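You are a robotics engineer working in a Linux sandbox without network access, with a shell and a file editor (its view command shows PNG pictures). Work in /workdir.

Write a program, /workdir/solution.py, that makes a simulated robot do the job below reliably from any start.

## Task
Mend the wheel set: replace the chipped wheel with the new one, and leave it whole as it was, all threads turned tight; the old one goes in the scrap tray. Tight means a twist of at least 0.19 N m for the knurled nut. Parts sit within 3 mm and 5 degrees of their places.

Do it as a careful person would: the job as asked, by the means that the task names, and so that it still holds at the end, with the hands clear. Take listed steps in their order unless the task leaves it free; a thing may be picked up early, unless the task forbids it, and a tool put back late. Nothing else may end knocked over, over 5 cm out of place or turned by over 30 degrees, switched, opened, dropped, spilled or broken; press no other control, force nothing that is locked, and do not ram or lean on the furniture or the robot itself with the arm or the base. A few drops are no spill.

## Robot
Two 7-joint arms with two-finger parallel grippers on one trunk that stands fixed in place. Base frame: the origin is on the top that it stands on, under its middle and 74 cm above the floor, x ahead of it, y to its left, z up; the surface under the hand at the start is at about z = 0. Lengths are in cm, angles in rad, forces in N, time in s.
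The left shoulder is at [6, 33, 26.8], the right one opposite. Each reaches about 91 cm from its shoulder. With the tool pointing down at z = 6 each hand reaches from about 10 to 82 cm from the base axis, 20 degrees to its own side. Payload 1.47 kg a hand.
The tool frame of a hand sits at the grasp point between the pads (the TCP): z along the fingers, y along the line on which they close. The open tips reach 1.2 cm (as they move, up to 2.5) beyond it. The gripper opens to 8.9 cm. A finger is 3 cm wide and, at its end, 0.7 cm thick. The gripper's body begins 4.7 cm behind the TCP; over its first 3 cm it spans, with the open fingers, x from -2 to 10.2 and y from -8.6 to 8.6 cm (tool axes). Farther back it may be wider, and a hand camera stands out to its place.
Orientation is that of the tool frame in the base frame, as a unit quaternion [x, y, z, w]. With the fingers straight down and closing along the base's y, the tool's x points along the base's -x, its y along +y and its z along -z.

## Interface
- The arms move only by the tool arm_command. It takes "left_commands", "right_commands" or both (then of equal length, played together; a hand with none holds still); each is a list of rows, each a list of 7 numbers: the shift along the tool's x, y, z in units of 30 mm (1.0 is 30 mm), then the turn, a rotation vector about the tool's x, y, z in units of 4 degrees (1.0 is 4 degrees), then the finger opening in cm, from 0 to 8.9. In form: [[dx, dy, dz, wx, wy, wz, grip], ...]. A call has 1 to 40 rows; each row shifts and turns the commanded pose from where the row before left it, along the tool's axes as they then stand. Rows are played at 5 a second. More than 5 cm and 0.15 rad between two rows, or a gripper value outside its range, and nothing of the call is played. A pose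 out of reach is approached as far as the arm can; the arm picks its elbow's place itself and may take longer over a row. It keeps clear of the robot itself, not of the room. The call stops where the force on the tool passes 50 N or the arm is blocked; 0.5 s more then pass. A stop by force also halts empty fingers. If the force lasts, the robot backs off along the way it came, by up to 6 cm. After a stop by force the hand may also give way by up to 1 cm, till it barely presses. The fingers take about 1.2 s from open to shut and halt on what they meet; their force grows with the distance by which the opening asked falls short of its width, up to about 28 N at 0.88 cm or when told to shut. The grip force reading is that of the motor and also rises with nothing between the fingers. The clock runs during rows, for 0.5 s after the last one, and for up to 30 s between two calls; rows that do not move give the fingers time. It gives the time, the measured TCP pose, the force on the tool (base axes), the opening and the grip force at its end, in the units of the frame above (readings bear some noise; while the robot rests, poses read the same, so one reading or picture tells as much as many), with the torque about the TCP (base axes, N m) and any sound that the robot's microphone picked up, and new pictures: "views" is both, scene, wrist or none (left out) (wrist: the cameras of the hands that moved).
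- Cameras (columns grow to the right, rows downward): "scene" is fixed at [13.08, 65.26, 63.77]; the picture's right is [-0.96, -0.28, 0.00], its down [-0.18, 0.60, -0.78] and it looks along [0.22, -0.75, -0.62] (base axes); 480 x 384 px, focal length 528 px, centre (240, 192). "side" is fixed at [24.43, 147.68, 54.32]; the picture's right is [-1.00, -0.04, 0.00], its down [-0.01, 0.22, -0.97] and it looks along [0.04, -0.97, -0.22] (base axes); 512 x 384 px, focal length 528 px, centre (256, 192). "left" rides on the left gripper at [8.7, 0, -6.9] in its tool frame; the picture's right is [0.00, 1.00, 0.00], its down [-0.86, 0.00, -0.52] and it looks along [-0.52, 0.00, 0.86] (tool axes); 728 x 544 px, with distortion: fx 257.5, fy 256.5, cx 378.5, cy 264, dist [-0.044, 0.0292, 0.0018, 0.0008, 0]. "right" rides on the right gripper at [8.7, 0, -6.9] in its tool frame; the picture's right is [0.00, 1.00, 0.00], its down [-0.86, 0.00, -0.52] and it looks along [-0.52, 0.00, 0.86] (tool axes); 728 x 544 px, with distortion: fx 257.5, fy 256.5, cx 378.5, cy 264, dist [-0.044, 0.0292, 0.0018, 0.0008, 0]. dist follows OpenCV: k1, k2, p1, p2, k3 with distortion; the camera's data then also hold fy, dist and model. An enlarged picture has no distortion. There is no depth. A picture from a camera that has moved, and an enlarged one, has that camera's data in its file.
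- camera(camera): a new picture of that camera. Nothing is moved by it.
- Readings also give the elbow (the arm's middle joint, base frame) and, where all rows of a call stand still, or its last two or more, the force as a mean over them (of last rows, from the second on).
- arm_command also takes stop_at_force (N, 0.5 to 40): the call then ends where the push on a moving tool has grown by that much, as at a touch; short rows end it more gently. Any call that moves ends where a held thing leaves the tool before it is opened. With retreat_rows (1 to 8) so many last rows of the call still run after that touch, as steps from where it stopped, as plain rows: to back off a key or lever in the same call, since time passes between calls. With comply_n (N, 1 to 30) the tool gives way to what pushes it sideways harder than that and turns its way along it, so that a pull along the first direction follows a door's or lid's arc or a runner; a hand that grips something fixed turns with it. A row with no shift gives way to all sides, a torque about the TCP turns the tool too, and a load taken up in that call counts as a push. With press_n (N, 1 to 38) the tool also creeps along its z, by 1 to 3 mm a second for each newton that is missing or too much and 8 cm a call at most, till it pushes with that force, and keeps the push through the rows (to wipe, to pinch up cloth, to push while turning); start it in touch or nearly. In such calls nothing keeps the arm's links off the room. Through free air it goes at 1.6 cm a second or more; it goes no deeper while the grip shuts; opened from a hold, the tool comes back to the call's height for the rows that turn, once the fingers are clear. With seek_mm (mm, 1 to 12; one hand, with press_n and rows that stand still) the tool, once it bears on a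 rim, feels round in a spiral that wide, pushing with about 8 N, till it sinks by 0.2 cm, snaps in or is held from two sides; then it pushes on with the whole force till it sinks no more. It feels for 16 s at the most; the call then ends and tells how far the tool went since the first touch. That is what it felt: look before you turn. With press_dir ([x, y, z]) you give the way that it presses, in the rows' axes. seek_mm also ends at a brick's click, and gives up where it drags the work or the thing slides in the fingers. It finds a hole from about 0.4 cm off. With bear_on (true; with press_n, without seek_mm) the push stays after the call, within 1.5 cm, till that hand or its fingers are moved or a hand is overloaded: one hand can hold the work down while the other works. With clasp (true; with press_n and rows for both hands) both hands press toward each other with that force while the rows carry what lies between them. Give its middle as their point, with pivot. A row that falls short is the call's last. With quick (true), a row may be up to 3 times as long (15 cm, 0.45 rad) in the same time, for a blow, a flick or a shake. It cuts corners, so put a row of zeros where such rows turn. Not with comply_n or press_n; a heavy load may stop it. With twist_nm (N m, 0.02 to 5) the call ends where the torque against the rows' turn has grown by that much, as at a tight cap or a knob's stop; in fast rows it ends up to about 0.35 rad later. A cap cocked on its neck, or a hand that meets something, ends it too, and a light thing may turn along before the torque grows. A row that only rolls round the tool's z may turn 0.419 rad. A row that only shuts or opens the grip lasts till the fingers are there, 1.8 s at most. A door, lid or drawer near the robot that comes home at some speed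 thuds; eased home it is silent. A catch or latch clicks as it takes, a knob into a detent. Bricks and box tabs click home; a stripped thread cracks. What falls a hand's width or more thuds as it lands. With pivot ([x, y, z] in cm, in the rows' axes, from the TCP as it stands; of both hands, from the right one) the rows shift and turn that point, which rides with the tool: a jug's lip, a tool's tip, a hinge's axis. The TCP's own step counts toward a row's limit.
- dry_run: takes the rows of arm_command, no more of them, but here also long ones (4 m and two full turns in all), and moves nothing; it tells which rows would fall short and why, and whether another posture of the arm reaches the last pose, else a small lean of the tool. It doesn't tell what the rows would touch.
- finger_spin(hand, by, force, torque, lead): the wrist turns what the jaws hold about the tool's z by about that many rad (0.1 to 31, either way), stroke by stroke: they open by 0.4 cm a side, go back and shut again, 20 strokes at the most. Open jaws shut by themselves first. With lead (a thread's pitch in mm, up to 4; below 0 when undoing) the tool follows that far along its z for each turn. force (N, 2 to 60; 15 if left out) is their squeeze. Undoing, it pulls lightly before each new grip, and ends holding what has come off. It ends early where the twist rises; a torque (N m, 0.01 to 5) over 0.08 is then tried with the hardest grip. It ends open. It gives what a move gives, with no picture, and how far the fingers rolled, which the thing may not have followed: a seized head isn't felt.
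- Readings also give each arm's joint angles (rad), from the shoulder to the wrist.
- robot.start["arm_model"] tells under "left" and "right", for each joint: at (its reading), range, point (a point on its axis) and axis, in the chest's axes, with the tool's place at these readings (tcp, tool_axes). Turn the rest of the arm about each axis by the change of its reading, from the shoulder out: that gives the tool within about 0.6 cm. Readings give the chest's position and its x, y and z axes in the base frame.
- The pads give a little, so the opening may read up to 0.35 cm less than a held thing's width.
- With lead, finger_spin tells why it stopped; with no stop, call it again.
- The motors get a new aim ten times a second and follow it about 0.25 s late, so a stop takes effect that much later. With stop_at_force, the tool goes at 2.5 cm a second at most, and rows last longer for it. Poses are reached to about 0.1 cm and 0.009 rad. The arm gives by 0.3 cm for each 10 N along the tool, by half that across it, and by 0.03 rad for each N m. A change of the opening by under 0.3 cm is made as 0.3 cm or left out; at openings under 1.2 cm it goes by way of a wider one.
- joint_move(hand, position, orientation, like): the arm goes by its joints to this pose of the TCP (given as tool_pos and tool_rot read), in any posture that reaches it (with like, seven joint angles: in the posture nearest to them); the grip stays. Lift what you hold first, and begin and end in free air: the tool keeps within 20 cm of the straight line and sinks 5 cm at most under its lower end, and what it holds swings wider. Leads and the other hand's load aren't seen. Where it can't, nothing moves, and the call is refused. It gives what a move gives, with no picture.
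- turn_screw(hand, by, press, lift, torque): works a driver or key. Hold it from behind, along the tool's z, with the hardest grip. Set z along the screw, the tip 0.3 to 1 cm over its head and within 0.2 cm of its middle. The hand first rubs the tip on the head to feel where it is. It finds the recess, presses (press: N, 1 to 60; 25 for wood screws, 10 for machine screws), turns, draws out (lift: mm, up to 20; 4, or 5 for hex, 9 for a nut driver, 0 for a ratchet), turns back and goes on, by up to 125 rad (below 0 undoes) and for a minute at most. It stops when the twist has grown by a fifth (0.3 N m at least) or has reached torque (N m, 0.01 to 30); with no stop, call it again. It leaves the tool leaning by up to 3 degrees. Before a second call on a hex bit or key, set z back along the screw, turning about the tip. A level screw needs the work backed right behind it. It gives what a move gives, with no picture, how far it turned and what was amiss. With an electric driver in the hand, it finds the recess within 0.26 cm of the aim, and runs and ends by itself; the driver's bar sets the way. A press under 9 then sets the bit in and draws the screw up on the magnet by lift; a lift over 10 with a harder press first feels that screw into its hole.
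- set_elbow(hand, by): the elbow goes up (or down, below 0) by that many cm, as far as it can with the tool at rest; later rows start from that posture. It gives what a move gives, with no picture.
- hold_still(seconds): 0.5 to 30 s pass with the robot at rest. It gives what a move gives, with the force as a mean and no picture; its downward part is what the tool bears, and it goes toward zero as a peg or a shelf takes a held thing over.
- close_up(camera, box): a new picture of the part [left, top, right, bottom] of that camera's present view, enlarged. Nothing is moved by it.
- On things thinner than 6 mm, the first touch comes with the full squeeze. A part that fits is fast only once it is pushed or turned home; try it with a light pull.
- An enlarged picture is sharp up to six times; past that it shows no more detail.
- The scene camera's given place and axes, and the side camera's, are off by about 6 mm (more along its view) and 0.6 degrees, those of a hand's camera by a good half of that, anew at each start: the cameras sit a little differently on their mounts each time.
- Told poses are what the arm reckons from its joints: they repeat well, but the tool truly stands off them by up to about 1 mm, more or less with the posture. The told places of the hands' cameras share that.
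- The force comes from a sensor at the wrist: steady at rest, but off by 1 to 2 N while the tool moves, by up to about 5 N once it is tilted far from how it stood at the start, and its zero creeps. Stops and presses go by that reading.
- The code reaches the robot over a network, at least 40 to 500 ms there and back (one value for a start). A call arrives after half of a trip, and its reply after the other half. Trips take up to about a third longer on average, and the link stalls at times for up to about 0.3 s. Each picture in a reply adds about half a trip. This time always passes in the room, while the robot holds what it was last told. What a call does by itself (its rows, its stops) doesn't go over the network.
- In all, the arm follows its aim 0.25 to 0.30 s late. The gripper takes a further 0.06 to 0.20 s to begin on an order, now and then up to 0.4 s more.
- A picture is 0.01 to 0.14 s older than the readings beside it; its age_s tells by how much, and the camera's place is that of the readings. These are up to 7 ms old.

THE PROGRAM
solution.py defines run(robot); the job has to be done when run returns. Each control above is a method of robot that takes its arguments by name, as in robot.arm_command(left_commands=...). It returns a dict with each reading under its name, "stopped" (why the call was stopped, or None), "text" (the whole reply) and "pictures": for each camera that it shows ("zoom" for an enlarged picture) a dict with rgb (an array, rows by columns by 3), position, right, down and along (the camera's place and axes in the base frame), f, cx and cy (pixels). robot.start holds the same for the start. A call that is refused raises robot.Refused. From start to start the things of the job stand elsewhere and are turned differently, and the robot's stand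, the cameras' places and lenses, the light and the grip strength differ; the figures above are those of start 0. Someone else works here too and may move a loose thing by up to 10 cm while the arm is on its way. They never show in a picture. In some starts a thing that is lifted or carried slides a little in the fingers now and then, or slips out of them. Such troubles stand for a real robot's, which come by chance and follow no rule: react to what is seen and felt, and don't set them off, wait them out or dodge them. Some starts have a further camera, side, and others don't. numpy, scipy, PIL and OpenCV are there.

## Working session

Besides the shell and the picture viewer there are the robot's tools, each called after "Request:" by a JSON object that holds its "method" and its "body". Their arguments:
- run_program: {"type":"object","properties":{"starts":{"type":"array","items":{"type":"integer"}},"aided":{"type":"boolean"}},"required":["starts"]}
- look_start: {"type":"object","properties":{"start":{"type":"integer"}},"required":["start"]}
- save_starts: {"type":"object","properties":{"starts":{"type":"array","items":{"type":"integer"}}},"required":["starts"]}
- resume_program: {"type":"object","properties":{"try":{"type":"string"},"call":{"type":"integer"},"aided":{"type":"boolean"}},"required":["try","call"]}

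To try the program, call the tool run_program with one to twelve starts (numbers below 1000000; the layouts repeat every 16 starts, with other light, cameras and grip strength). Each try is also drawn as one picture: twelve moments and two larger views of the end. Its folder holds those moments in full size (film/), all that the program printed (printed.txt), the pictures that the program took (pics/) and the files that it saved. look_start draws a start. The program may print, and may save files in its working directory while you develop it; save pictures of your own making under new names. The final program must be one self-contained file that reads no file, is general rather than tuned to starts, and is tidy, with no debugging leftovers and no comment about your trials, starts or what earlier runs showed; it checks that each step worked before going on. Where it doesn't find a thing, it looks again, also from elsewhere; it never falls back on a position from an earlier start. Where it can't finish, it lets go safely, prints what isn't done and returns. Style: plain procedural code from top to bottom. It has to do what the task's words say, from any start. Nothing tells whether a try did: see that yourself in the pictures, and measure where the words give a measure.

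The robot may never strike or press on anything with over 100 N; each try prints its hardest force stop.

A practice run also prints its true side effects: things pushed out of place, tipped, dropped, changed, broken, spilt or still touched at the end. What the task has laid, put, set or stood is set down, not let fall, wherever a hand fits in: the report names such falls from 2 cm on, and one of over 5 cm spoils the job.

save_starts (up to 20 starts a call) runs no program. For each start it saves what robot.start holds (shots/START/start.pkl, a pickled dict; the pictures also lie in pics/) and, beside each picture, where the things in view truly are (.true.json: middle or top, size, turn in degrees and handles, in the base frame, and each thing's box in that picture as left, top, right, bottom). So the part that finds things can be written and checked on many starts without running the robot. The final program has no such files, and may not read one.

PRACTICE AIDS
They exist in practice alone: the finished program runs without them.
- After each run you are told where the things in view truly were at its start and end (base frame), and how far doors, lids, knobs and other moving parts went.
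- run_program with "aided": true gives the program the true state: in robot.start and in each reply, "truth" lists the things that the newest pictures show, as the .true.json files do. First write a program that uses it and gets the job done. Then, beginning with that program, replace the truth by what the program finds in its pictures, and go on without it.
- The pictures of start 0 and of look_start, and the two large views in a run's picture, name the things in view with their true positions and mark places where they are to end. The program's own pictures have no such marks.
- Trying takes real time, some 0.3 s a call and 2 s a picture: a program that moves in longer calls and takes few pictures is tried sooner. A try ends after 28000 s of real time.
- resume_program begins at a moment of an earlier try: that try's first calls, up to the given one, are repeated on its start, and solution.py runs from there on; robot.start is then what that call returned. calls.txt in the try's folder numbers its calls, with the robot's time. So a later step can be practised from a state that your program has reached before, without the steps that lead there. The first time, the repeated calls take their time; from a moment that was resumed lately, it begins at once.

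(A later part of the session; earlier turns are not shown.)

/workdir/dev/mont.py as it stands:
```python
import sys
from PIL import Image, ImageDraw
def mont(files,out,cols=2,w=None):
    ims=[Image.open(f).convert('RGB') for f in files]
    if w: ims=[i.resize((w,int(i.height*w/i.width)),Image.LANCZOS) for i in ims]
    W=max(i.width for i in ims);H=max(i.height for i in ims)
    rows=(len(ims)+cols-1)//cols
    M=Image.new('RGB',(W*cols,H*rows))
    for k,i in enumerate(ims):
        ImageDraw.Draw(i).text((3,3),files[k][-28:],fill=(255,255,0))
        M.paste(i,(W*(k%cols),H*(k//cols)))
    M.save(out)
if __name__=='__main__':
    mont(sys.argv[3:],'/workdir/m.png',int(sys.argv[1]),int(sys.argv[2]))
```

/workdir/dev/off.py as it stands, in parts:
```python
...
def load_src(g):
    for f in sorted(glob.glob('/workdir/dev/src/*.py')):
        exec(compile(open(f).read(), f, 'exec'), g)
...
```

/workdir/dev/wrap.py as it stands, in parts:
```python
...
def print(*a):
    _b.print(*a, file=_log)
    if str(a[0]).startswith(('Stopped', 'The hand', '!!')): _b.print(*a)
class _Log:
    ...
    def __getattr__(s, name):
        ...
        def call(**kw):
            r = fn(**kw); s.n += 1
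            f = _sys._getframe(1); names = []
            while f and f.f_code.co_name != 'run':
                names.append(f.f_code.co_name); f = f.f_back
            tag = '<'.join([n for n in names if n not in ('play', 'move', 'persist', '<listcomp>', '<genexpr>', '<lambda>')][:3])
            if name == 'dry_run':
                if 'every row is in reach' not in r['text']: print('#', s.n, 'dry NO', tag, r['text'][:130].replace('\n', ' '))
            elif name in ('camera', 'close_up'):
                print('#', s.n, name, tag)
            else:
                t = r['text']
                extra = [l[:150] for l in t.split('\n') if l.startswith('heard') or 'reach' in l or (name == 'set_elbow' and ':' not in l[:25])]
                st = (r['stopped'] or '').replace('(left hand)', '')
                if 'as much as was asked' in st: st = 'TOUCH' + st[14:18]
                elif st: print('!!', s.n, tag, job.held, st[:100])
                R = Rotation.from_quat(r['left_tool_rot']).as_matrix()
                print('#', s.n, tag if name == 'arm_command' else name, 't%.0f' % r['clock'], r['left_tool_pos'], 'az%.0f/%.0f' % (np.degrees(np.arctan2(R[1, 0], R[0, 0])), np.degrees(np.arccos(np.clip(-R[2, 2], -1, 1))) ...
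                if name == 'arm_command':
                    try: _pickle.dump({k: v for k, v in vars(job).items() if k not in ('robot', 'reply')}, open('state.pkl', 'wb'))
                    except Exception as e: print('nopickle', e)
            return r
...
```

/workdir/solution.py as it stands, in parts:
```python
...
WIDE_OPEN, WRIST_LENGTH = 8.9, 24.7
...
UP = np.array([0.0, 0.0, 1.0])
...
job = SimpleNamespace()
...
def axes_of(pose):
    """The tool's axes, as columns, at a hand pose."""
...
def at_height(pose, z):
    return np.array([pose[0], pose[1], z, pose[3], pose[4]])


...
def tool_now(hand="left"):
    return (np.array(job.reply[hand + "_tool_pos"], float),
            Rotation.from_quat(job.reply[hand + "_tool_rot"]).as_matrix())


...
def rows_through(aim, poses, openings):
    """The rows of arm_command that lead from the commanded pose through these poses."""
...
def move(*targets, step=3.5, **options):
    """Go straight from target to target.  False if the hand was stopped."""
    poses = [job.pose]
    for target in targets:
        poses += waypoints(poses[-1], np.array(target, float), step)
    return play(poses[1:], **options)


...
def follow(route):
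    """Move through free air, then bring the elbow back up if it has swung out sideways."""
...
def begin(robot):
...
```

```bash
cd /workdir; echo 37; tail -22 runs/016_start37/log.txt | cut -c1-230; echo 39; tail -14 runs/016_start39/log.txt | cut -c1-260
```

```text
37
   gauge cap shift [-0.01 -0.    0.  ] world [-0.    0.01 -0.  ] pitch -0.4 support 0.92
# 42 feel_down<set_down<put_aside t72 [26.43, -22.42, 2.69] az-70/0 F [-0.1, -0.1, 0.6] Tz 0.0 o 1.87 27.6 q [-1.5 -0.7  2.6  1.7  0.4  0.8 -0.3] e [ 7 10 46] TOUCH 14  
   set_down cap [ 26.38 -22.46  -0.01]
# 43 set_fingers<let_go<set_down t74 [26.43, -22.42, 2.68] az-70/0 F [-0.2, 0.1, 0.2] Tz 0.0 o 3.6 0.0 q [-1.5 -0.7  2.6  1.7  0.4  0.8 -0.3] e [ 7 10 46]  
# 44 rise<set_down<put_aside t75 [26.36, -22.38, 6.69] az-70/0 F [-0.1, -0.1, -0.7] Tz 0.0 o 3.6 0.0 q [-1.5 -0.7  2.6  1.7  0.4  0.9 -0.3] e [ 7 11 47]  
# 45 close_up close_view<inspect<set_down
   inspect cap [ 26.44 -22.39   0.  ] off [0.05 0.06] support 0.99 True
== take_off nut
# 46 dry NO in_reach<travel<spindle_heading left hand would fall short: row 6 (row 6: the arm would meet the other arm; short by 4.1 cm and 0.0 rad; another posture of the ar
# 48 follow<travel<spindle_heading t79 [15.85, -14.93, 19.87] az-48/0 F [-0.1, -0.4, -0.4] Tz -0.01 o 5.3 0.0 q [-1.1 -0.1  2.4  2.   0.1  1.   0.5] e [ 6 25 55]  
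# 49 close_up close_view<height_on_spindle<look_on_spindle
   onspindle nut [ 15.92 -14.94  12.54] off [0.03 0.   0.04] support 0.86 True
# 50 grip_on_spindle<take_off t82 [15.9, -14.94, 14.99] az-49/0 F [0.1, -0.1, 0.4] Tz 0.0 o 5.3 0.1 q [-1.1 -0.2  2.4  2.1  0.2  0.9  0.4] e [ 5 23 55]  
# 51 set_fingers<take_hold<grip_on_spindle t84 [15.89, -14.95, 14.98] az-49/0 F [-0.6, -0.6, 0.4] Tz 0.01 o 3.57 27.9 q [-1.1 -0.2  2.4  2.1  0.2  0.9  0.4] e [ 5 23 55]  
# 54 regrip<unscrew_nut<take_off t87 [15.94, -14.93, 15.0] az134/0 F [-0.1, 0.5, -0.4] Tz 0.0 o 4.79 0.0 q [-1.2 -0.2  2.6  2.1  0.1  0.9 -2.7] e [ 6 23 55]  
# 55 set_fingers<take_hold<regrip t89 [15.9, -14.97, 15.01] az134/0 F [-0.3, 0.2, -0.1] Tz 0.01 o 3.6 27.3 q [-1.2 -0.2  2.6  2.1  0.1  0.9 -2.7] e [ 6 23 55]  
# 56 unscrew_nut<take_off t91 [15.93, -15.07, 15.05] az-92/0 F [0.1, -4.3, -0.5] Tz -0.04 o 3.54 28.0 q [-1.2 -0.2  2.6  2.1  0.1  0.9 -0.3] e [ 6 23 55]  ['left hand out of reach, approached as far as the arm can: row 7 (row 7: t
# 57 lift_off<take_off t92 [15.93, -15.06, 15.05] az-92/0 F [0.1, -4.4, -0.5] Tz -0.03 o 3.54 28.0 q [-1.2 -0.2  2.6  2.1  0.1  0.9 -0.3] e [ 6 23 55]  ['left hand out of reach, approached as far as the arm can: row 1 (row 1: the 
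Stopped: the nut binds on the spindle.
Not done: take off the nut, take off the flange, take off the green wheel, take off the long spacer, take off the white wheel, take off the short spacer, take off the chipped wheel, scrap the chipped wheel, put on the new wheel, p
# 58 set_fingers<let_go<stand_clear t94 [15.93, -15.07, 15.05] az-92/0 F [-0.1, 0.0, -0.6] Tz 0.0 o 5.3 0.1 q [-1.2 -0.2  2.6  2.1  0.1  0.9 -0.3] e [ 6 23 55]  
# 59 stand_clear t95 [15.93, -15.06, 15.17] az-92/0 F [-0.1, 0.2, -0.4] Tz 0.0 o 5.3 0.1 q [-1.2 -0.2  2.6  2.1  0.1  0.9 -0.3] e [ 6 23 55]  ['left hand out of reach, approached as far as the arm can: row 1 (row 1: the arm would 
39
   gauge short spacer shift [-0.01  0.    0.01] world [-0.    0.   -0.02] pitch -1.1 support 0.99
# 159 feel_down<set_down<put_aside t288 [25.69, -43.89, 3.1] az-111/45 F [-0.4, 0.2, 0.8] Tz 0.08 o 3.17 27.7 q [ 1.1  1.1  0.3  1.1  0.7  0.4 -1.4] e [19  7 34] TOUCH 16  
   set_down short spacer [ 25.42 -44.55   0.13]
# 160 set_fingers<let_go<set_down t289 [25.69, -43.89, 3.09] az-111/45 F [-0.5, 0.2, 0.3] Tz 0.08 o 4.88 0.0 q [ 1.1  1.1  0.3  1.1  0.7  0.4 -1.4] e [19  7 34]  
# 161 rise<set_down<put_aside t290 [25.72, -43.81, 7.01] az-111/45 F [-0.4, 0.2, 0.1] Tz 0.07 o 4.88 0.1 q [ 1.1  1.1  0.3  1.2  0.6  0.4 -1.3] e [18  8 37]  
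# 162 close_up close_view<inspect<set_down
   inspect short spacer [ 25.42 -44.58   0.  ] off [-0.   -0.03] support 1.00 True
== take_off chipped wheel
# 163 dry NO in_reach<travel<spindle_heading left hand would fall short: row 3, 4, 5, 6, 7, 8 (row 3: the arm would meet the other arm; short by 3.1 cm and 0.0 rad; another po
!! 165 follow<travel<spindle_heading None stopped in row 6 : the arm was blocked (arm near the other arm); the commanded pose is now the measu
# 165 follow<travel<spindle_heading t293 [25.76, -42.83, 20.31] az-111/45 F [0.6, 0.6, 0.8] Tz 0.01 o 7.28 0.1 q [ 1.1  0.8  0.3  1.2  0.6  0.6 -1.2] e [17 11 44] stopped in row 6 : the arm was blocked (arm near the other arm); the commanded pose is now the me
Stopped: the arm was stopped on its way.
Not done: take off the chipped wheel, scrap the chipped wheel, put on the new wheel, put on the short spacer, put on the white wheel, put on the long spacer, put on the green wheel, put on the flange, put on the nut, put on the cap
# 166 stand_clear t294 [25.52, -42.85, 22.98] az-112/45 F [-0.6, 0.2, 0.4] Tz 0.1 o 7.28 0.1 q [ 1.1  0.8  0.2  1.2  0.6  0.6 -1.1] e [16 11 44]  ['left hand out of reach, approached as far as the arm can: row 1 (row 1: the arm would meet the other arm; short 
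```

```bash
cd /workdir; L=runs/016_start33/log.txt; grep -n "tray \|spindle \[" $L | cut -c1-200 | head -5; sed -n '/== take_off short/,$p' $L | cut -c1-200 | sed 's/ q \[.*\] e \[[^]]*\]//' | head -60
```

```text
9:   tray [22.   0.5  0. ] score 0.89
19:spindle [ 21.02 -19.94   0.  ] tray [22.   0.5  0. ] {'new wheel': array([ 32.8, -25.2,   0. ])} [-0.19  0.02  0.59] 0.998870351753904
222:# 199 follow<travel<put_in_tray t328 [22.47, 0.74, 8.38] az-159/45 F [-0.4, -0.6, -0.6] Tz -0.04 o 5.6 27.1 q [ 1.1  0.2 -0.3  2.4  0.8  1.2 -2.6] e [13 25 55]  
224:   tray [21.5 -0.5  0. ] score 0.76
228:# 204 feel_down<set_down<put_in_tray t333 [22.55, 0.71, 4.46] az-159/45 F [0.1, -0.2, 0.5] Tz -0.04 o 5.6 27.4 q [ 1.   0.3 -0.3  2.3  0.9  1.1 -2.7] e [14 22 53] TOUCH 7 : 
== take_off short spacer
# 178 follow<travel<spindle_heading t283 [21.41, -19.25, 20.25] az-109/45 F [-0.1, -0.2, 0.0] Tz 0.01 o 4.93 0.0  
# 179 close_up close_view<height_on_spindle<look_on_spindle
   onspindle short spacer [ 20.99 -19.93   4.37] off [-0.04  0.02 -0.03] support 1.00 True
# 180 grip_on_spindle<take_off t290 [21.27, -19.15, 7.4] az-109/45 F [-0.3, -0.4, 0.3] Tz 0.02 o 4.93 0.0  
# 181 set_fingers<take_hold<grip_on_spindle t291 [21.27, -19.16, 7.39] az-109/45 F [0.1, -0.5, 0.4] Tz 0.0 o 3.19 27.7  
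# 182 lift_off<take_off t297 [21.22, -19.17, 19.74] az-109/45 F [-0.1, -0.2, -0.6] Tz 0.0 o 3.19 27.9  
# 183 close_up close_view<gauge<lift_off
   gauge short spacer shift [ 0.01  0.01 -0.01] world [-0.01  0.    0.01] pitch 0.1 support 1.00
# 185 follow<travel<set_down t300 [21.88, -0.13, 6.47] az-161/45 F [-0.1, 0.0, -0.1] Tz 0.0 o 3.19 28.4  
# 186 close_up close_view<gauge<set_down
   gauge short spacer shift [-0.   -0.01  0.  ] world [ 0.   -0.01 -0.  ] pitch -0.1 support 1.00
# 187 feel_down<set_down<put_aside t303 [21.87, -0.19, 3.41] az-161/45 F [0.1, -0.5, 0.5] Tz -0.04 o 3.19 27.9 TOUCH 12  
   set_down short spacer [21.1  -0.48  0.43]
# 188 set_fingers<let_go<set_down t305 [21.87, -0.19, 3.41] az-161/45 F [0.2, -0.3, 0.4] Tz -0.04 o 4.87 0.1  
# 189 rise<set_down<put_aside t306 [21.79, -0.13, 7.39] az-161/45 F [-0.2, 0.0, 0.6] Tz 0.0 o 4.87 0.1  
# 190 close_up close_view<inspect<set_down
   inspect short spacer [21.17 -0.46  0.  ] off [0.06 0.02] support 0.47 True
== take_off chipped wheel
# 192 follow<travel<spindle_heading t309 [21.23, -19.48, 20.1] az-109/45 F [0.1, -0.2, -0.1] Tz -0.01 o 7.28 0.1  
# 193 close_up close_view<height_on_spindle<look_on_spindle
   onspindle chipped wheel [ 20.96 -19.91   2.81] off [-0.07  0.04  0.01] support 0.72 True
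# 194 grip_on_spindle<take_off t316 [21.21, -19.41, 5.6] az-109/45 F [-0.2, -0.2, -0.2] Tz 0.02 o 7.28 0.1  
# 195 set_fingers<take_hold<grip_on_spindle t318 [21.19, -19.4, 5.62] az-109/45 F [-0.1, 0.0, 0.4] Tz -0.01 o 5.6 27.0  
# 196 lift_off<take_off t324 [21.18, -19.42, 19.48] az-109/45 F [0.1, -0.4, -0.6] Tz -0.04 o 5.6 27.8  
# 197 close_up close_view<gauge<lift_off
   gauge chipped wheel shift [-0.01 -0.    0.02] world [-0.   -0.01 -0.02] pitch 3.4 support 0.93
# 199 follow<travel<put_in_tray t328 [22.47, 0.74, 8.38] az-159/45 F [-0.4, -0.6, -0.6] Tz -0.04 o 5.6 27.1  
# 200 camera full_view<locate_tray<put_in_tray
   tray [21.5 -0.5  0. ] score 0.76
# 202 follow<travel<set_down t330 [22.49, 0.7, 6.57] az-159/45 F [-0.3, 0.0, -0.4] Tz 0.01 o 5.6 27.4  
# 203 close_up close_view<gauge<set_down
   gauge chipped wheel shift [-0.04  0.   -0.03] world [ 0.04  0.02 -0.01] pitch -0.4 support 0.85
# 204 feel_down<set_down<put_in_tray t333 [22.55, 0.71, 4.46] az-159/45 F [0.1, -0.2, 0.5] Tz -0.04 o 5.6 27.4 TOUCH 7 : 
   set_down chipped wheel [22.06  0.5   1.61]
# 205 rise<set_down<put_in_tray t334 [22.49, 0.75, 6.51] az-159/45 F [0.0, -0.7, -0.7] Tz -0.08 o 5.6 27.5  
# 208 follow<travel<set_down t338 [41.99, -8.89, 6.07] az-84/45 F [-0.2, 0.1, -0.9] Tz 0.01 o 5.6 27.3  
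# 209 close_up close_view<gauge<set_down
   gauge chipped wheel shift [ 0.05 -0.01  0.02] world [ 0.01 -0.05  0.02] pitch 3.5 support 0.92
# 210 feel_down<set_down<put_aside t342 [42.02, -8.93, 2.85] az-84/45 F [0.2, -0.3, 0.4] Tz -0.01 o 5.6 26.7 TOUCH 15  
   set_down chipped wheel [42.09 -9.51  0.01]
# 211 set_fingers<let_go<set_down t343 [42.03, -8.93, 2.84] az-84/45 F [0.2, -0.4, 0.2] Tz -0.01 o 7.31 0.0  
# 212 rise<set_down<put_aside t344 [41.91, -8.89, 6.84] az-84/45 F [-0.2, -0.4, 0.2] Tz 0.02 o 7.31 0.1  
# 213 close_up close_view<inspect<set_down
   inspect chipped wheel [42.1  -9.46  0.  ] off [0.01 0.05] support 0.87 True
== scrap chipped wheel
# 214 camera full_view<locate_tray<scrap
   tray None score 0.60
# 216 follow<overview<locate_tray t351 [27.96, 8.02, 32.96] az-160/30 F [-0.2, -0.3, 0.1] Tz -0.02 o 7.31 0.1  
# 217 camera overview<locate_tray<scrap
   tray [22.  0.  0.] score 0.65
# 219 follow<travel<pick_up t358 [42.03, -9.46, 6.11] az-80/0 F [0.2, -0.4, 0.3] Tz -0.01 o 7.31 0.1  
# 220 close_up close_view<inspect<pick_up
   inspect chipped wheel [42.1  -9.48 -0.  ] off [ 0.   -0.02] support 0.73 True
# 221 pick_up<scrap t359 [42.08, -9.53, 4.67] az-80/0 F [0.0, -0.4, 0.1] Tz 0.0 o 7.31 0.0  
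# 222 pick_up<scrap t361 [42.09, -9.45, 2.2] az-80/0 F [0.2, -0.2, 0.4] Tz -0.01 o 7.31 0.0  
# 223 set_fingers<take_hold<pick_up t363 [42.08, -9.45, 2.22] az-80/0 F [0.0, -0.3, 0.4] Tz -0.01 o 5.6 27.4  
# 224 rise<pick_up<scrap t364 [42.08, -9.46, 4.67] az-80/0 F [-0.1, 0.0, -0.2] Tz -0.02 o 5.6 27.5  
# 226 follow<travel<set_down t365 [41.96, -9.44, 5.4] az-80/0 F [0.2, -0.2, -0.5] Tz -0.02 o 5.6 27.5  
# 227 close_up close_view<gauge<set_down
```

```bash
cd /workdir; python3 -c "
import pickle,numpy as np
d=pickle.load(open('shots/0/start.pkl','rb'))
for h in ('left','right'):
    print(h)
    for k,v in d['arm_model'][h].items(): print(' ',k,np.round(v,2).tolist())
for s in range(16):
    d=pickle.load(open(f'shots/{s}/start.pkl','rb')); print(s,d['right_tool_pos'],d['right_joint angles'],d['left_tool_pos'])
"; ls runs/016_start37/film runs/016_start39/film; rm -f m.png; python3 dev/mont.py 2 640 $(ls runs/016_start37/film/* | sed -n '8p;12p') $(ls runs/016_start39/film/* | sed -n '8p;12p'); grep -n "stopped\|short" runs/016_start39/log.txt | tail -3 | cut -c1-600
```

```text
left
  at [0.72, 0.04, 0.12, 1.74, -0.01, 1.36, -2.3]
  range [[-3.05, 3.05], [-2.02, 2.06], [-3.05, 3.05], [-0.05, 3.16], [-3.05, 3.05], [-1.66, 3.11], [-3.05, 3.05]]
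  point [[6.0, 33.0, 0.0], [6.0, 33.0, 0.0], [6.96, 32.17, 29.28], [10.46, 28.26, 29.05], [33.9, 2.12, 29.4], [33.9, 2.12, 29.4], [38.97, -3.55, 19.7]]
  axis [[0.0, 0.0, -1.0], [0.66, 0.75, 0.0], [-0.03, 0.03, -1.0], [0.74, 0.67, -0.01], [-0.65, 0.73, 0.21], [0.75, 0.67, 0.0], [0.0, 0.0, 1.0]]
runs/016_start37/film:
00_0s.png
01_7s.png
02_18s.png
03_26s.png
04_37s.png
05_53s.png
06_60s.png
07_72s.png
08_79s.png
09_84s.png
10_94s.png
11_95s.png

runs/016_start39/film:
00_0s.png
01_16s.png
02_38s.png
03_61s.png
04_79s.png
05_95s.png
06_121s.png
07_150s.png
08_180s.png
09_213s.png
10_251s.png
11_294s.png
187:Stopped: the arm was stopped on its way.
188:Not done: take off the chipped wheel, scrap the chipped wheel, put on the new wheel, put on the short spacer, put on the white wheel, put on the long spacer, put on the green wheel, put on the flange, put on the nut, put on the cap
189:# 166 stand_clear t294 [25.52, -42.85, 22.98] az-112/45 F [-0.6, 0.2, 0.4] Tz 0.1 o 7.28 0.1 q [ 1.1  0.8  0.2  1.2  0.6  0.6 -1.1] e [16 11 44]  ['left hand out of reach, approached as far as the arm can: row 1 (row 1: the arm would meet the other arm; short by 0.4 cm and 0.0 rad)']Traceback (most recent call last):
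  File "<string>", line 6, in <module>
    for k,v in d['arm_model'][h].items(): print(' ',k,np.round(v,2).tolist())
                                                      ~~~~~~~~^^^^^
    return _wrapfunc(a, 'round', decimals=decimals, out=out)
    return _wrapit(obj, method, *args, **kwds)
    result = getattr(arr, method)(*args, **kwds)
numpy._core._exceptions._UFuncOutputCastingError: Cannot cast ufunc 'multiply' output from dtype('float64') to dtype('bool') with casting rule 'same_kind'
```

View /workdir/m.png

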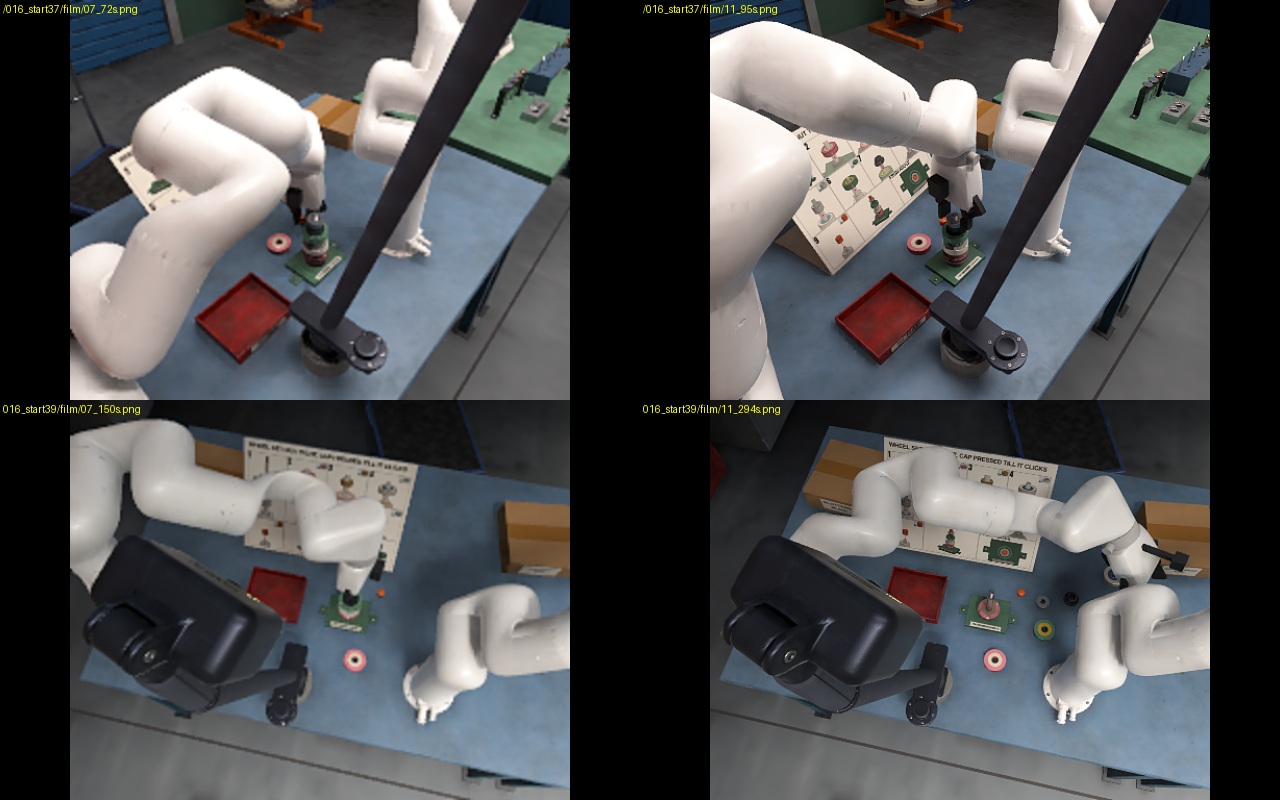

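```bash
cd /workdir; cat > dev/t11.py <<'E'
import sys; sys.path.insert(0,'/workdir/dev')
from off import *
load_src(globals())
d=pickle.load(open('/workdir/shots/0/start.pkl','rb')); M=d['arm_model']['right']
for k,v in M.items(): print(k,v)
C=np.array([0,0,26.81])
def fk(q):
    R=np.eye(3); t=np.zeros(3); pts=[]
    for a,at,p,ax in zip(q,M['at'],M['point'],M['axis']):
        p=np.array(p); pts.append(R@p+t+C)
        r=Rotation.from_rotvec((a-at)*np.array(ax)/np.linalg.norm(ax)).as_matrix()
        t=R@(p-r@p)+t; R=R@r
    return R@M['tcp']+t+C, R@np.array(M['tool_axes']).T, np.array(pts)
for s in range(16):
    d=pickle.load(open(f'shots/{s}/start.pkl','rb')); print(s,d['right_tool_pos'],d['right_joint angles'],d['left_tool_pos'])
for q in ([-2.9,0.3,1.4,1.6,0,1.5,0],[-2.9,0.3,-1.4,1.6,0,1.5,0],[-2.9,0,1.4,1.6,0,1.5,0],[-2.9,0,-1.4,1.6,0,1.5,0]):
    p,R,P=fk(q); print(q,p,R[:,2],R[:,0],'elbow',P[3])
E
python3 dev/t11.py
```

```text
at [-0.92363, -0.78313, 0.51103, 2.2431, 0.35273, 1.61059, 2.61084]
range [[-3.05433, 3.05433], [-2.02458, 2.05949], [-3.05433, 3.05433], [-0.05236, 3.15905], [-3.05433, 3.05433], [-1.65806, 3.10669], [-3.05433, 3.05433]]
point [[6.0, -33.0, 0.0], [6.0, -33.0, 0.0], [-6.46, -16.51, 20.77], [-2.46, -17.55, 24.0], [28.16, -32.41, 32.64], [28.16, -32.41, 32.64], [34.72, -36.26, 22.94]]
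axis [[0.0, 0.0, 1.0], [0.7978, 0.6029, 0.0], [-0.4254, 0.5628, 0.7087], [0.4869, 0.8024, -0.345], [0.8618, -0.5057, 0.0401], [0.5061, 0.8625, 0.0001], [0.0004, -0.0001, -1.0]]
slides [False, False, False, False, False, False, False]
tcp [34.73, -36.26, 7.96]
tool_axes [[-1.0, -0.0002, -0.0004], [-0.0002, 1.0, -0.0001], [0.0004, -0.0001, -1.0]]
0 [34.72, -36.25, 34.75] [-0.923, -0.784, 0.511, 2.243, 0.353, 1.611, 2.611] [38.98, -3.55, 31.51]
1 [43.15, -47.53, 39.58] [-1.237, -0.337, 0.688, 1.81, 0.211, 1.595, 2.569] [31.73, -4.41, 38.74]
2 [35.39, -35.83, 34.19] [-0.918, -0.77, 0.529, 2.248, 0.361, 1.59, 2.628] [39.13, 1.1, 42.15]
3 [39.37, -48.51, 34.48] [-1.107, -0.447, 0.524, 2.07, 0.22, 1.468, 2.489] [39.14, 1.06, 40.47]
4 [35.66, -29.47, 35.15] [1.271, -0.913, -0.67, 2.189, -0.52, 1.723, -2.409] [38.99, 3.64, 31.54]
5 [33.89, -51.8, 37.39] [-0.974, -0.489, 0.278, 2.063, 0.127, 1.552, 2.409] [32.01, -1.37, 44.43]
6 [39.63, -41.79, 38.86] [-1.096, -0.541, 0.59, 1.974, 0.284, 1.625, 2.583] [39.11, 1.85, 41.72]
7 [42.96, -45.14, 36.76] [-1.243, -0.424, 0.719, 1.934, 0.274, 1.536, 2.56] [31.86, 2.82, 40.11]
8 [42.49, -47.53, 41.44] [-1.246, -0.344, 0.675, 1.759, 0.213, 1.649, 2.56] [31.5, -5.76, 42.73]
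9 [42.37, -46.5, 40.69] [-1.251, -0.379, 0.686, 1.799, 0.237, 1.639, 2.557] [39.16, -2.21, 37.81]
10 [40.3, -41.12, 35.57] [-1.077, -0.552, 0.614, 2.07, 0.307, 1.538, 2.595] [39.14, -0.43, 39.29]
11 [27.1, -28.27, 42.97] [1.155, -0.932, -0.386, 2.068, -0.332, 1.948, -2.349] [39.04, -2.67, 37.95]
12 [34.57, -30.65, 40.07] [1.267, -0.883, -0.611, 2.04, -0.48, 1.855, -2.435] [39.15, 1.12, 39.47]
13 [35.92, -53.07, 36.2] [-0.939, -0.41, 0.269, 2.042, 0.106, 1.496, 2.442] [38.68, -5.99, 31.57]
14 [34.43, -44.89, 34.62] [-0.894, -0.623, 0.346, 2.218, 0.199, 1.52, 2.522] [38.98, -3.59, 31.58]
15 [35.96, -41.65, 42.7] [-0.998, -0.581, 0.447, 1.922, 0.244, 1.749, 2.567] [46.22, 1.25, 38.25]
[-2.9, 0.3, 1.4, 1.6, 0, 1.5, 0] [  6.406 -81.949  35.566] [ 0.29   0.029 -0.957] [ 0.066 -0.998 -0.01 ] elbow [ -2.005 -40.297  54.54 ]
[-2.9, 0.3, -1.4, 1.6, 0, 1.5, 0] [-16.371  10.533  35.561] [ 0.27   0.109 -0.957] [-0.405  0.914 -0.01 ] elbow [ -4.475 -30.258  54.54 ]
[-2.9, 0, 1.4, 1.6, 0, 1.5, 0] [  9.409 -81.209  38.519] [ 0.003 -0.042 -0.999] [ 0.071 -0.997  0.042] elbow [  6.364 -38.235  56.114]
[-2.9, 0, -1.4, 1.6, 0, 1.5, 0] [-13.369  11.273  38.512] [-0.017  0.038 -0.999] [-0.401  0.915  0.042] elbow [  3.894 -28.196  56.113]
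```

```bash
cd /workdir; cat >> dev/t11.py <<'E'
tgt=np.array([2,-78,45,-90,0.])
o=optimize.least_squares(lambda q:np.r_[fk(q)[0]-tgt[:3],10*(fk(q)[1]-axes_of(tgt)).ravel(),5*(q[0]+2.9)],[-2.9,.3,1.4,1.6,0,1.5,0])
print(o.x,o.cost,fk(o.x)[2][3],Rotation.from_matrix(axes_of(tgt)).as_quat())
E
python3 dev/t11.py | tail -1
cat > dev/exp3.py <<'E'
def run(robot):
    begin(robot)
    point, axes = tool_now("right")
    job.reply = robot.arm_command(right_commands=[[*((45 - point[2]) / 4 * UP @ axes / 3), 0, 0, 0, WIDE_OPEN]] * 4)
    aside = np.array([*job.shoulder["right"][:2] + [-4, -45], 45, -90, 0])
    try:
        r = job.reply = robot.joint_move(hand="right", position=aside[:3].tolist(), orientation=Rotation.from_matrix(axes_of(aside)).as_quat().tolist(), like=[-2.9, 0.2, 1.4, 1.7, -0.2, 1.7, 0.0])
        print("!!", r["right_joint angles"], r["right_tool_pos"], r["clock"], r["stopped"], r["text"][:150].replace("\n", " "))
    except robot.Refused as e:
        print("!! refused", e); return
    move(at_height(job.pose, 36)); follow([np.array([24, -10, 33, -70, 0.])])
    if robot.start["right_joint angles"][0] > 1.269:
        for S, z, lean in (((16, -15), 15, 0), ((21, -20), 15, 0), ((16, -15), 20, 0), ((16, -15), 20, 45), ((16, -15), 5.5, 45), ((21, -20), 5.5, 45), ((25, -44), 20, 45), ((20, -36), 3, 45), ((2.1, -21.3), 2.7, 45), ((2.1, -21.3), 2.2, 0)):
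            bad = []
            for az in range(-220, 81, 10):
                end = np.array([*S, z, az, lean], float)
                rows = rows_through(job.aim, [np.array([24, -10, 30, (az - 70) / 2, 0.]), np.array([24, -10, 30, az, 0.]), end], 5.0)
                t = robot._r.dry_run(left_commands=rows)["text"]
                if "every row is in reach" not in t: bad.append((az, "arm" if "other arm" in t else "x"))
            print("!!", S, z, lean, [a for a, w in bad if w == "arm"], "other", [a for a, w in bad if w != "arm"])
E
cat > dev/build.sh <<'E'
cd /workdir; cat dev/src/*.py "$@" dev/wrap.py > solution.py; python3 -m pyflakes solution.py 2>/dev/null | grep -v redefinition; python3 -c "import ast;ast.parse(open('/workdir/solution.py').read())"
E
sh dev/build.sh dev/exp3.py
```

```text
[-2.9   -0.006  1.235  1.399  0.006  1.745 -0.093] 1.1024998793939977e-12 [  5.681 -38.18   56.124] [ 0.707 -0.707  0.     0.   ]
```

Request:
{"method": "run_program", "body": {"starts": [4,1,11]}}

```text
start 4: the program ran to its end; ended at 80 s after 314 calls; force stops 0; side effects: none; picture: runs/017_start4/film.png
truly, at the start (base frame, cm): new wheel middle [23.7, -23.1, 0.8], turned 59.0 degrees; white wheel middle [21.0, -10.0, 6.4], turned -90.0 degrees; long spacer middle [21.0, -10.0, 8.2], turned -90.0 degrees; green wheel middle [21.0, -10.0, 10.0], turned -90.0 degrees; clamping flange middle [21.0, -10.0, 11.6], turned -90.0 degrees; knurled nut middle [21.0, -10.0, 13.3], turned -90.0 degrees; thread cap middle [21.0, -10.0, 15.2], turned -90.0 degrees; chipped wheel middle [21.0, -10.0, 3.6], turned -90.0 degrees; scrap tray top [22.0, 10.0, 0.4], turned -90.0 degrees; leaflet middle [54.5, -22.4, 13.3], turned -100.0 degrees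; scrap tray middle [22.0, 10.0, 1.4], turned -90.0 degrees
truly, at the end (base frame, cm): new wheel middle [23.7, -23.1, 0.8], turned 59.0 degrees; white wheel middle [21.0, -10.0, 6.4], turned -90.0 degrees; long spacer middle [21.0, -10.0, 8.2], turned -90.0 degrees; green wheel middle [21.0, -10.0, 10.0], turned -90.0 degrees; clamping flange middle [21.0, -10.0, 11.6], turned -90.0 degrees; knurled nut middle [21.0, -10.0, 13.3], turned -90.0 degrees; thread cap middle [21.0, -10.0, 15.2], turned -90.0 degrees; chipped wheel middle [21.0, -10.0, 3.6], turned -90.0 degrees; scrap tray top [22.0, 10.0, 0.4], turned -90.0 degrees; scrap tray middle [22.0, 10.0, 1.4], turned -90.0 degrees; leaflet middle [54.5, -22.4, 13.3], turned -100.0 degrees
!! [-2.339, 0.002, 0.677, 1.395, 0.002, 1.749, -0.089] [1.91, -77.99, 45.0] 6.8 None clock: 6.8 left_tool_pos: [38.99, 3.64, 31.53] left_tool_rot: [0.0, 1.0, 0.0, 0.0] left_force: [0.2, 0.0, 0.0] left_ft_torque: [0.0, 0.04, 0.0] left_o
!! (16, -15) 15 0 [] other []
!! (21, -20) 15 0 [] other []
!! (16, -15) 20 0 [] other []
!! (16, -15) 20 45 [40, 50, 60, 70, 80] other []
!! (16, -15) 5.5 45 [30, 40, 50, 60, 70, 80] other []
!! (21, -20) 5.5 45 [10, 20, 30, 40, 50, 60, 70, 80] other []
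!! (25, -44) 20 45 [-100, -90, -80, -70, -60, -50, -40, -30, -20, -10, 0, 10, 20, 30, 40, 50] other [-220, -210, -200, -190, -180, -170, -160, -150, -140, 60, 70, 80]
!! (20, -36) 3 45 [-30, -20, -10, 0, 10, 20, 30, 40, 50, 60, 70, 80] other [-220, -210, -200, -190, -180, -170, -110, -100, -90, -80, -70, -60, -50, -40]
!! (2.1, -21.3) 2.7 45 [-210, 20, 30, 40, 50, 60, 70, 80] other [-220, -200, -190, -180, -170, -160, -150, -100, -90, -80, -70, -60, -30, -20, -10, 0, 10]
!! (2.1, -21.3) 2.2 0 [-120, -110, -100, -90, -80, -70] other [-210, -200, -190, -180, -170, -160, -150, -140, -130, -60, -50, -40, -30, -20, -10, 0, 10, 20, 30, 40, 50, 80]

start 1: the program ran to its end; ended at 10 s after 4 calls; force stops 0; side effects: none; picture: runs/017_start1/film.png
truly, at the start (base frame, cm): new wheel middle [32.7, -25.3, 0.8], turned 74.0 degrees; white wheel middle [21.0, -20.0, 6.4], turned -90.0 degrees; long spacer middle [21.0, -20.0, 8.2], turned -90.0 degrees; green wheel middle [21.0, -20.0, 10.0], turned -90.0 degrees; clamping flange middle [21.0, -20.0, 11.6], turned -90.0 degrees; knurled nut middle [21.0, -20.0, 13.3], turned -90.0 degrees; thread cap middle [21.0, -20.0, 15.2], turned -90.0 degrees; chipped wheel middle [21.0, -20.0, 3.6], turned -90.0 degrees; scrap tray top [22.0, 0.0, 0.4], turned -90.0 degrees; scrap tray middle [22.0, 0.0, 1.4], turned -90.0 degrees; leaflet middle [56.4, -25.5, 13.3], turned -108.0 degrees; dressing stick carton middle [53.0, -67.0, 3.0], turned -83.0 degrees
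truly, at the end (base frame, cm): new wheel middle [32.7, -25.3, 0.8], turned 74.0 degrees; white wheel middle [21.0, -20.0, 6.4], turned -90.0 degrees; long spacer middle [21.0, -20.0, 8.2], turned -90.0 degrees; green wheel middle [21.0, -20.0, 10.0], turned -90.0 degrees; clamping flange middle [21.0, -20.0, 11.6], turned -90.0 degrees; knurled nut middle [21.0, -20.0, 13.3], turned -90.0 degrees; thread cap middle [21.0, -20.0, 15.2], turned -90.0 degrees; chipped wheel middle [21.0, -20.0, 3.6], turned -90.0 degrees; scrap tray top [22.0, 0.0, 0.4], turned -90.0 degrees; scrap tray middle [22.0, 0.0, 1.4], turned -90.0 degrees; leaflet middle [56.4, -25.5, 13.3], turned -108.0 degrees
!! [-2.447, -0.002, 0.785, 1.396, 0.002, 1.747, -0.093] [1.99, -77.98, 45.04] 5.3 None clock: 5.3 left_tool_pos: [31.73, -4.41, 38.74] left_tool_rot: [-0.001, 1.0, 0.0, 0.0] left_force: [0.0, 0.0, -0.1] left_ft_torque: [0.0, 0.01, 0.0] l

start 11: the program ran to its end; ended at 12 s after 4 calls; force stops 0; side effects: none; picture: runs/017_start11/film.png
truly, at the start (base frame, cm): new wheel middle [22.1, -24.6, 0.8], turned 177.0 degrees; short spacer middle [21.0, -10.0, 5.0], turned -90.0 degrees; white wheel middle [21.0, -10.0, 6.4], turned -90.0 degrees; long spacer middle [21.0, -10.0, 8.2], turned -90.0 degrees; green wheel middle [21.0, -10.0, 10.0], turned -90.0 degrees; clamping flange middle [21.0, -10.0, 11.6], turned -90.0 degrees; knurled nut middle [21.0, -10.0, 13.3], turned -90.0 degrees; thread cap middle [21.0, -10.0, 15.2], turned -90.0 degrees; chipped wheel middle [21.0, -10.0, 3.6], turned -90.0 degrees; scrap tray top [22.0, 10.0, 0.4], turned -90.0 degrees; leaflet middle [44.2, 3.4, 13.3], turned -89.0 degrees; scrap tray middle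 [22.0, 10.0, 1.4], turned -90.0 degrees
truly, at the end (base frame, cm): new wheel middle [22.1, -24.6, 0.8], turned 177.0 degrees; short spacer middle [21.0, -10.0, 5.0], turned -90.0 degrees; white wheel middle [21.0, -10.0, 6.4], turned -90.0 degrees; long spacer middle [21.0, -10.0, 8.2], turned -90.0 degrees; green wheel middle [21.0, -10.0, 10.0], turned -90.0 degrees; clamping flange middle [21.0, -10.0, 11.6], turned -90.0 degrees; knurled nut middle [21.0, -10.0, 13.3], turned -90.0 degrees; thread cap middle [21.0, -10.0, 15.2], turned -90.0 degrees; chipped wheel middle [21.0, -10.0, 3.6], turned -90.0 degrees; scrap tray top [22.0, 10.0, 0.4], turned -90.0 degrees; leaflet middle [44.2, 3.4, 13.3], turned -89.0 degrees; scrap tray middle [22.0, 10.0, 1.4], turned -90.0 degrees
!! [-2.297, 0.0, 0.637, 1.396, 0.0, 1.747, -0.087] [1.93, -77.97, 44.99] 6.5 None clock: 6.5 left_tool_pos: [39.04, -2.68, 37.94] left_tool_rot: [0.0, 1.0, 0.0, 0.0] left_force: [-0.1, -0.1, -0.1] left_ft_torque: [0.02, -0.02, 0.0]
```

```bash
cd /workdir; for s in 37 33 39; do grep -E "follow|set_elbow" runs/016_start$s/log.txt | head -14 | sed -E 's/ F \[.*\] Tz.* q / q /' | cut -c1-130; echo; done; cat >> dev/t11.py <<'E'
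for tgt in ([-8,-78,45,-90,0.],[-10,-75,45,-90,0.],[-12,-80,45,-90,0.]):
  tgt=np.array(tgt)
  o=optimize.least_squares(lambda q:np.r_[fk(q)[0]-tgt[:3],10*(fk(q)[1]-axes_of(tgt)).ravel(),5*(q[0]+2.85)],[-2.9,.3,1.4,1.6,0,1.5,0])
  print(tgt,o.x,fk(o.x)[2][3])
E
python3 dev/t11.py | tail -3
```

```text
# 3 follow<overview<survey t7 [27.92, 7.97, 32.96] az-160/30 q [ 0.6 -0.3 -0.1  2.1  0.4  1.7 -2.3] e [ 4 35 56]  
# 6 follow<overview<survey t12 [25.97, -4.01, 32.96] az-20/15 q [-0.  -0.7  0.9  2.1  0.4  1.2  0.4] e [-9 28 52]  
# 7 set_elbow t14 [26.04, -3.97, 32.97] az-20/15 q [ 0.5 -0.4  0.5  2.2  0.   1.1  0.7] e [-2 35 56]  ['left hand out of reach, ap
# 10 follow<overview<survey t18 [21.0, -12.07, 33.08] az-90/30 q [ 1.  -0.4  0.2  2.3  0.4  0.8 -0.6] e [ 2 37 56]  
# 14 follow<travel<calibrate t26 [16.66, -15.03, 19.95] az-158/45 q [ 1.1  0.2 -0.1  2.   0.9  1.2 -2.2] e [11 24 55]  
# 17 follow<travel<calibrate t29 [16.33, -14.64, 19.88] az-113/45 q [ 1.2 -0.1  0.   2.5  1.3  0.5 -1.8] e [ 6 32 56]  
# 20 follow<travel<calibrate t37 [16.15, -15.1, 20.97] az72/0 q [-0.5 -0.6  1.6  1.9  0.6  1.2  2.2] e [-6 21 51]  
# 21 set_elbow t38 [16.13, -15.2, 20.96] az72/0 q [-0.7 -0.2  1.9  2.   0.2  1.1  2.4] e [ 2 24 55]  ['left hand out of reach, app
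# 24 follow<travel<calibrate t42 [16.19, -15.14, 21.02] az-3/0 q [-0.8 -0.2  2.1  2.   0.2  1.1  1.2] e [ 4 24 55]  
# 27 follow<travel<calibrate t46 [16.1, -15.11, 20.98] az-78/0 q [-0.9 -0.1  2.2  2.   0.1  1.1 -0.1] e [ 5 25 55]  
# 31 follow<travel<spindle_heading t55 [15.9, -14.99, 20.04] az-49/0 q [-0.9 -0.1  2.2  2.   0.1  1.   0.4] e [ 5 24 55]  
# 39 follow<travel<set_down t67 [26.47, -22.38, 5.99] az-70/0 q [-1.4 -0.7  2.5  1.7  0.6  0.9 -0.3] e [ 5 10 46]  
# 40 set_elbow t68 [26.42, -22.44, 5.93] az-70/0 q [-1.6 -0.6  2.8  1.7  0.3  0.9 -0.2] e [ 9 12 47]  ['left hand out of reach, ap
# 48 follow<travel<spindle_heading t79 [15.85, -14.93, 19.87] az-48/0 q [-1.1 -0.1  2.4  2.   0.1  1.   0.5] e [ 6 25 55]  

# 3 follow<overview<survey t6 [27.96, 8.02, 32.98] az-160/30 q [ 0.5 -0.3  0.1  2.1  0.4  1.7 -2.3] e [ 3 34 56]  
# 6 follow<overview<survey t11 [26.0, -3.99, 32.98] az-20/15 q [-0.1 -0.8  0.9  2.1  0.5  1.3  0.3] e [-11  26  50]  
# 7 set_elbow t12 [26.03, -3.98, 32.97] az-20/15 q [ 0.6 -0.4  0.4  2.2 -0.   1.1  0.7] e [-1 35 56]  ['left hand out of reach, ap
# 10 follow<overview<survey t16 [21.04, -12.04, 33.02] az-90/30 q [ 1.1 -0.4  0.1  2.3  0.4  0.7 -0.6] e [ 3 38 56]  
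# 14 follow<travel<calibrate t23 [21.77, -19.85, 19.89] az-154/45 q [ 1.1  0.4 -0.2  1.8  0.9  1.3 -2.1] e [13 19 52]  
# 17 follow<travel<calibrate t26 [21.4, -19.56, 19.96] az-108/45 q [ 1.3  0.  -0.1  2.3  1.2  0.5 -1.7] e [ 8 27 56]  
# 22 follow<travel<calibrate t29 [21.31, -20.04, 21.01] az-74/0 q [ 1.4  0.3 -0.2  1.7  0.1  1.1 -0. ] e [ 9 20 53]  
# 25 follow<travel<spindle_heading t38 [21.06, -19.97, 19.97] az-74/0 q [ 1.4  0.3 -0.2  1.7  0.1  1.1 -0. ] e [ 9 20 53]  
# 33 follow<travel<set_down t48 [30.01, -15.46, 5.89] az-34/0 q [ 1.4  0.5 -0.3  1.9  0.2  0.7  0.4] e [11 16 50]  
# 40 follow<travel<spindle_heading t58 [21.0, -20.0, 19.87] az-74/0 q [ 1.4  0.3 -0.1  1.8  0.   1.1 -0. ] e [ 9 20 53]  
# 114 follow<travel<set_down t179 [13.5, -10.97, 5.62] az-80/0 q [ 1.7  0.2 -0.3  2.3  0.1  0.6 -0.1] e [ 6 22 54]  
# 121 follow<travel<spindle_heading t190 [21.29, -19.14, 20.94] az-109/45 q [ 1.7  0.  -0.5  2.3  1.2  0.5 -1.7] e [ 8 28 56]  
# 128 follow<travel<set_down t201 [33.69, -9.07, 6.72] az-152/45 q [ 1.3  0.7 -0.7  1.8  1.1  1.5 -2.6] e [16 13 47]  
# 129 set_elbow t202 [33.72, -9.05, 6.77] az-152/45 q [ 1.   0.6 -0.3  1.8  0.9  1.3 -2.5] e [19 17 48]  ['left hand out of reach,

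# 3 follow<overview<survey t6 [27.94, 8.0, 32.97] az-160/30 q [ 0.4 -0.3  0.1  2.1  0.4  1.7 -2.3] e [ 3 34 56]  
# 6 follow<overview<survey t11 [26.05, -4.0, 33.02] az-20/15 q [-0.2 -0.8  1.   2.1  0.6  1.3  0.3] e [-12  26  49]  
# 7 set_elbow t13 [26.02, -3.95, 33.01] az-20/15 q [ 0.7 -0.4  0.4  2.2 -0.   1.1  0.7] e [ 0 36 56]  ['left hand out of reach, ap
# 10 follow<overview<survey t16 [21.0, -12.02, 33.0] az-90/30 q [ 1.1 -0.4  0.1  2.3  0.3  0.7 -0.6] e [ 3 38 56]  
# 14 follow<travel<calibrate t24 [21.85, -9.4, 19.87] az-150/45 q [ 1.2  0.1 -0.4  2.2  0.9  1.2 -2.2] e [10 27 56]  
# 17 follow<travel<calibrate t26 [21.4, -9.16, 19.93] az-105/45 q [ 1.4 -0.3 -0.3  2.6  1.2  0.5 -1.7] e [ 7 36 56]  
# 20 follow<travel<calibrate t33 [21.32, -9.68, 20.97] az80/0 q [-0.4 -0.7  1.4  2.1  0.7  1.3  2.1] e [-8 21 50]  
# 21 set_elbow t35 [21.28, -9.67, 20.94] az80/0 q [-0.2 -0.2  1.4  2.1  0.3  1.1  2.4] e [ 1 27 55]  ['left hand out of reach, app
# 24 follow<travel<calibrate t38 [21.32, -9.68, 20.96] az4/0 q [-0.  -0.1  1.2  2.1  0.1  1.   1.2] e [ 5 28 56]  
# 27 follow<travel<calibrate t42 [21.26, -9.69, 20.98] az-70/0 q [ 0.1 -0.1  1.1  2.1  0.1  1.  -0.1] e [ 6 28 56]  
# 30 follow<travel<spindle_heading t50 [20.92, -9.97, 20.05] az-70/0 q [ 0.1 -0.   1.1  2.1  0.   1.  -0. ] e [ 7 28 56]  
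# 38 follow<travel<set_down t61 [28.57, -17.51, 5.83] az-36/0 q [ 0.5  0.6  0.7  1.9 -0.6  0.9  0.9] e [22 20 48]  
# 39 set_elbow t62 [28.55, -17.47, 5.78] az-36/0 q [ 0.7  0.5  0.4  1.9 -0.3  0.8  0.7] e [19 18 49]  ['left hand out of reach, ap
# 46 follow<travel<spindle_heading t71 [20.9, -9.98, 19.84] az-71/0 q [ 0.6 -0.   0.6  2.2  0.   1.  -0. ] e [ 7 28 56]  

[ -8. -78.  45. -90.   0.] [-2.85   0.142  1.102  1.309 -0.129  1.767 -0.207] [  1.122 -39.35   55.483]
[-10. -75.  45. -90.   0.] [-2.85  -0.017  0.902  1.409  0.014  1.743 -0.375] [  4.552 -37.732  56.166]
[-12. -80.  45. -90.   0.] [-2.845  0.569  1.536  1.106 -0.616  1.939  0.005] [ -7.721 -42.679  51.392]
```

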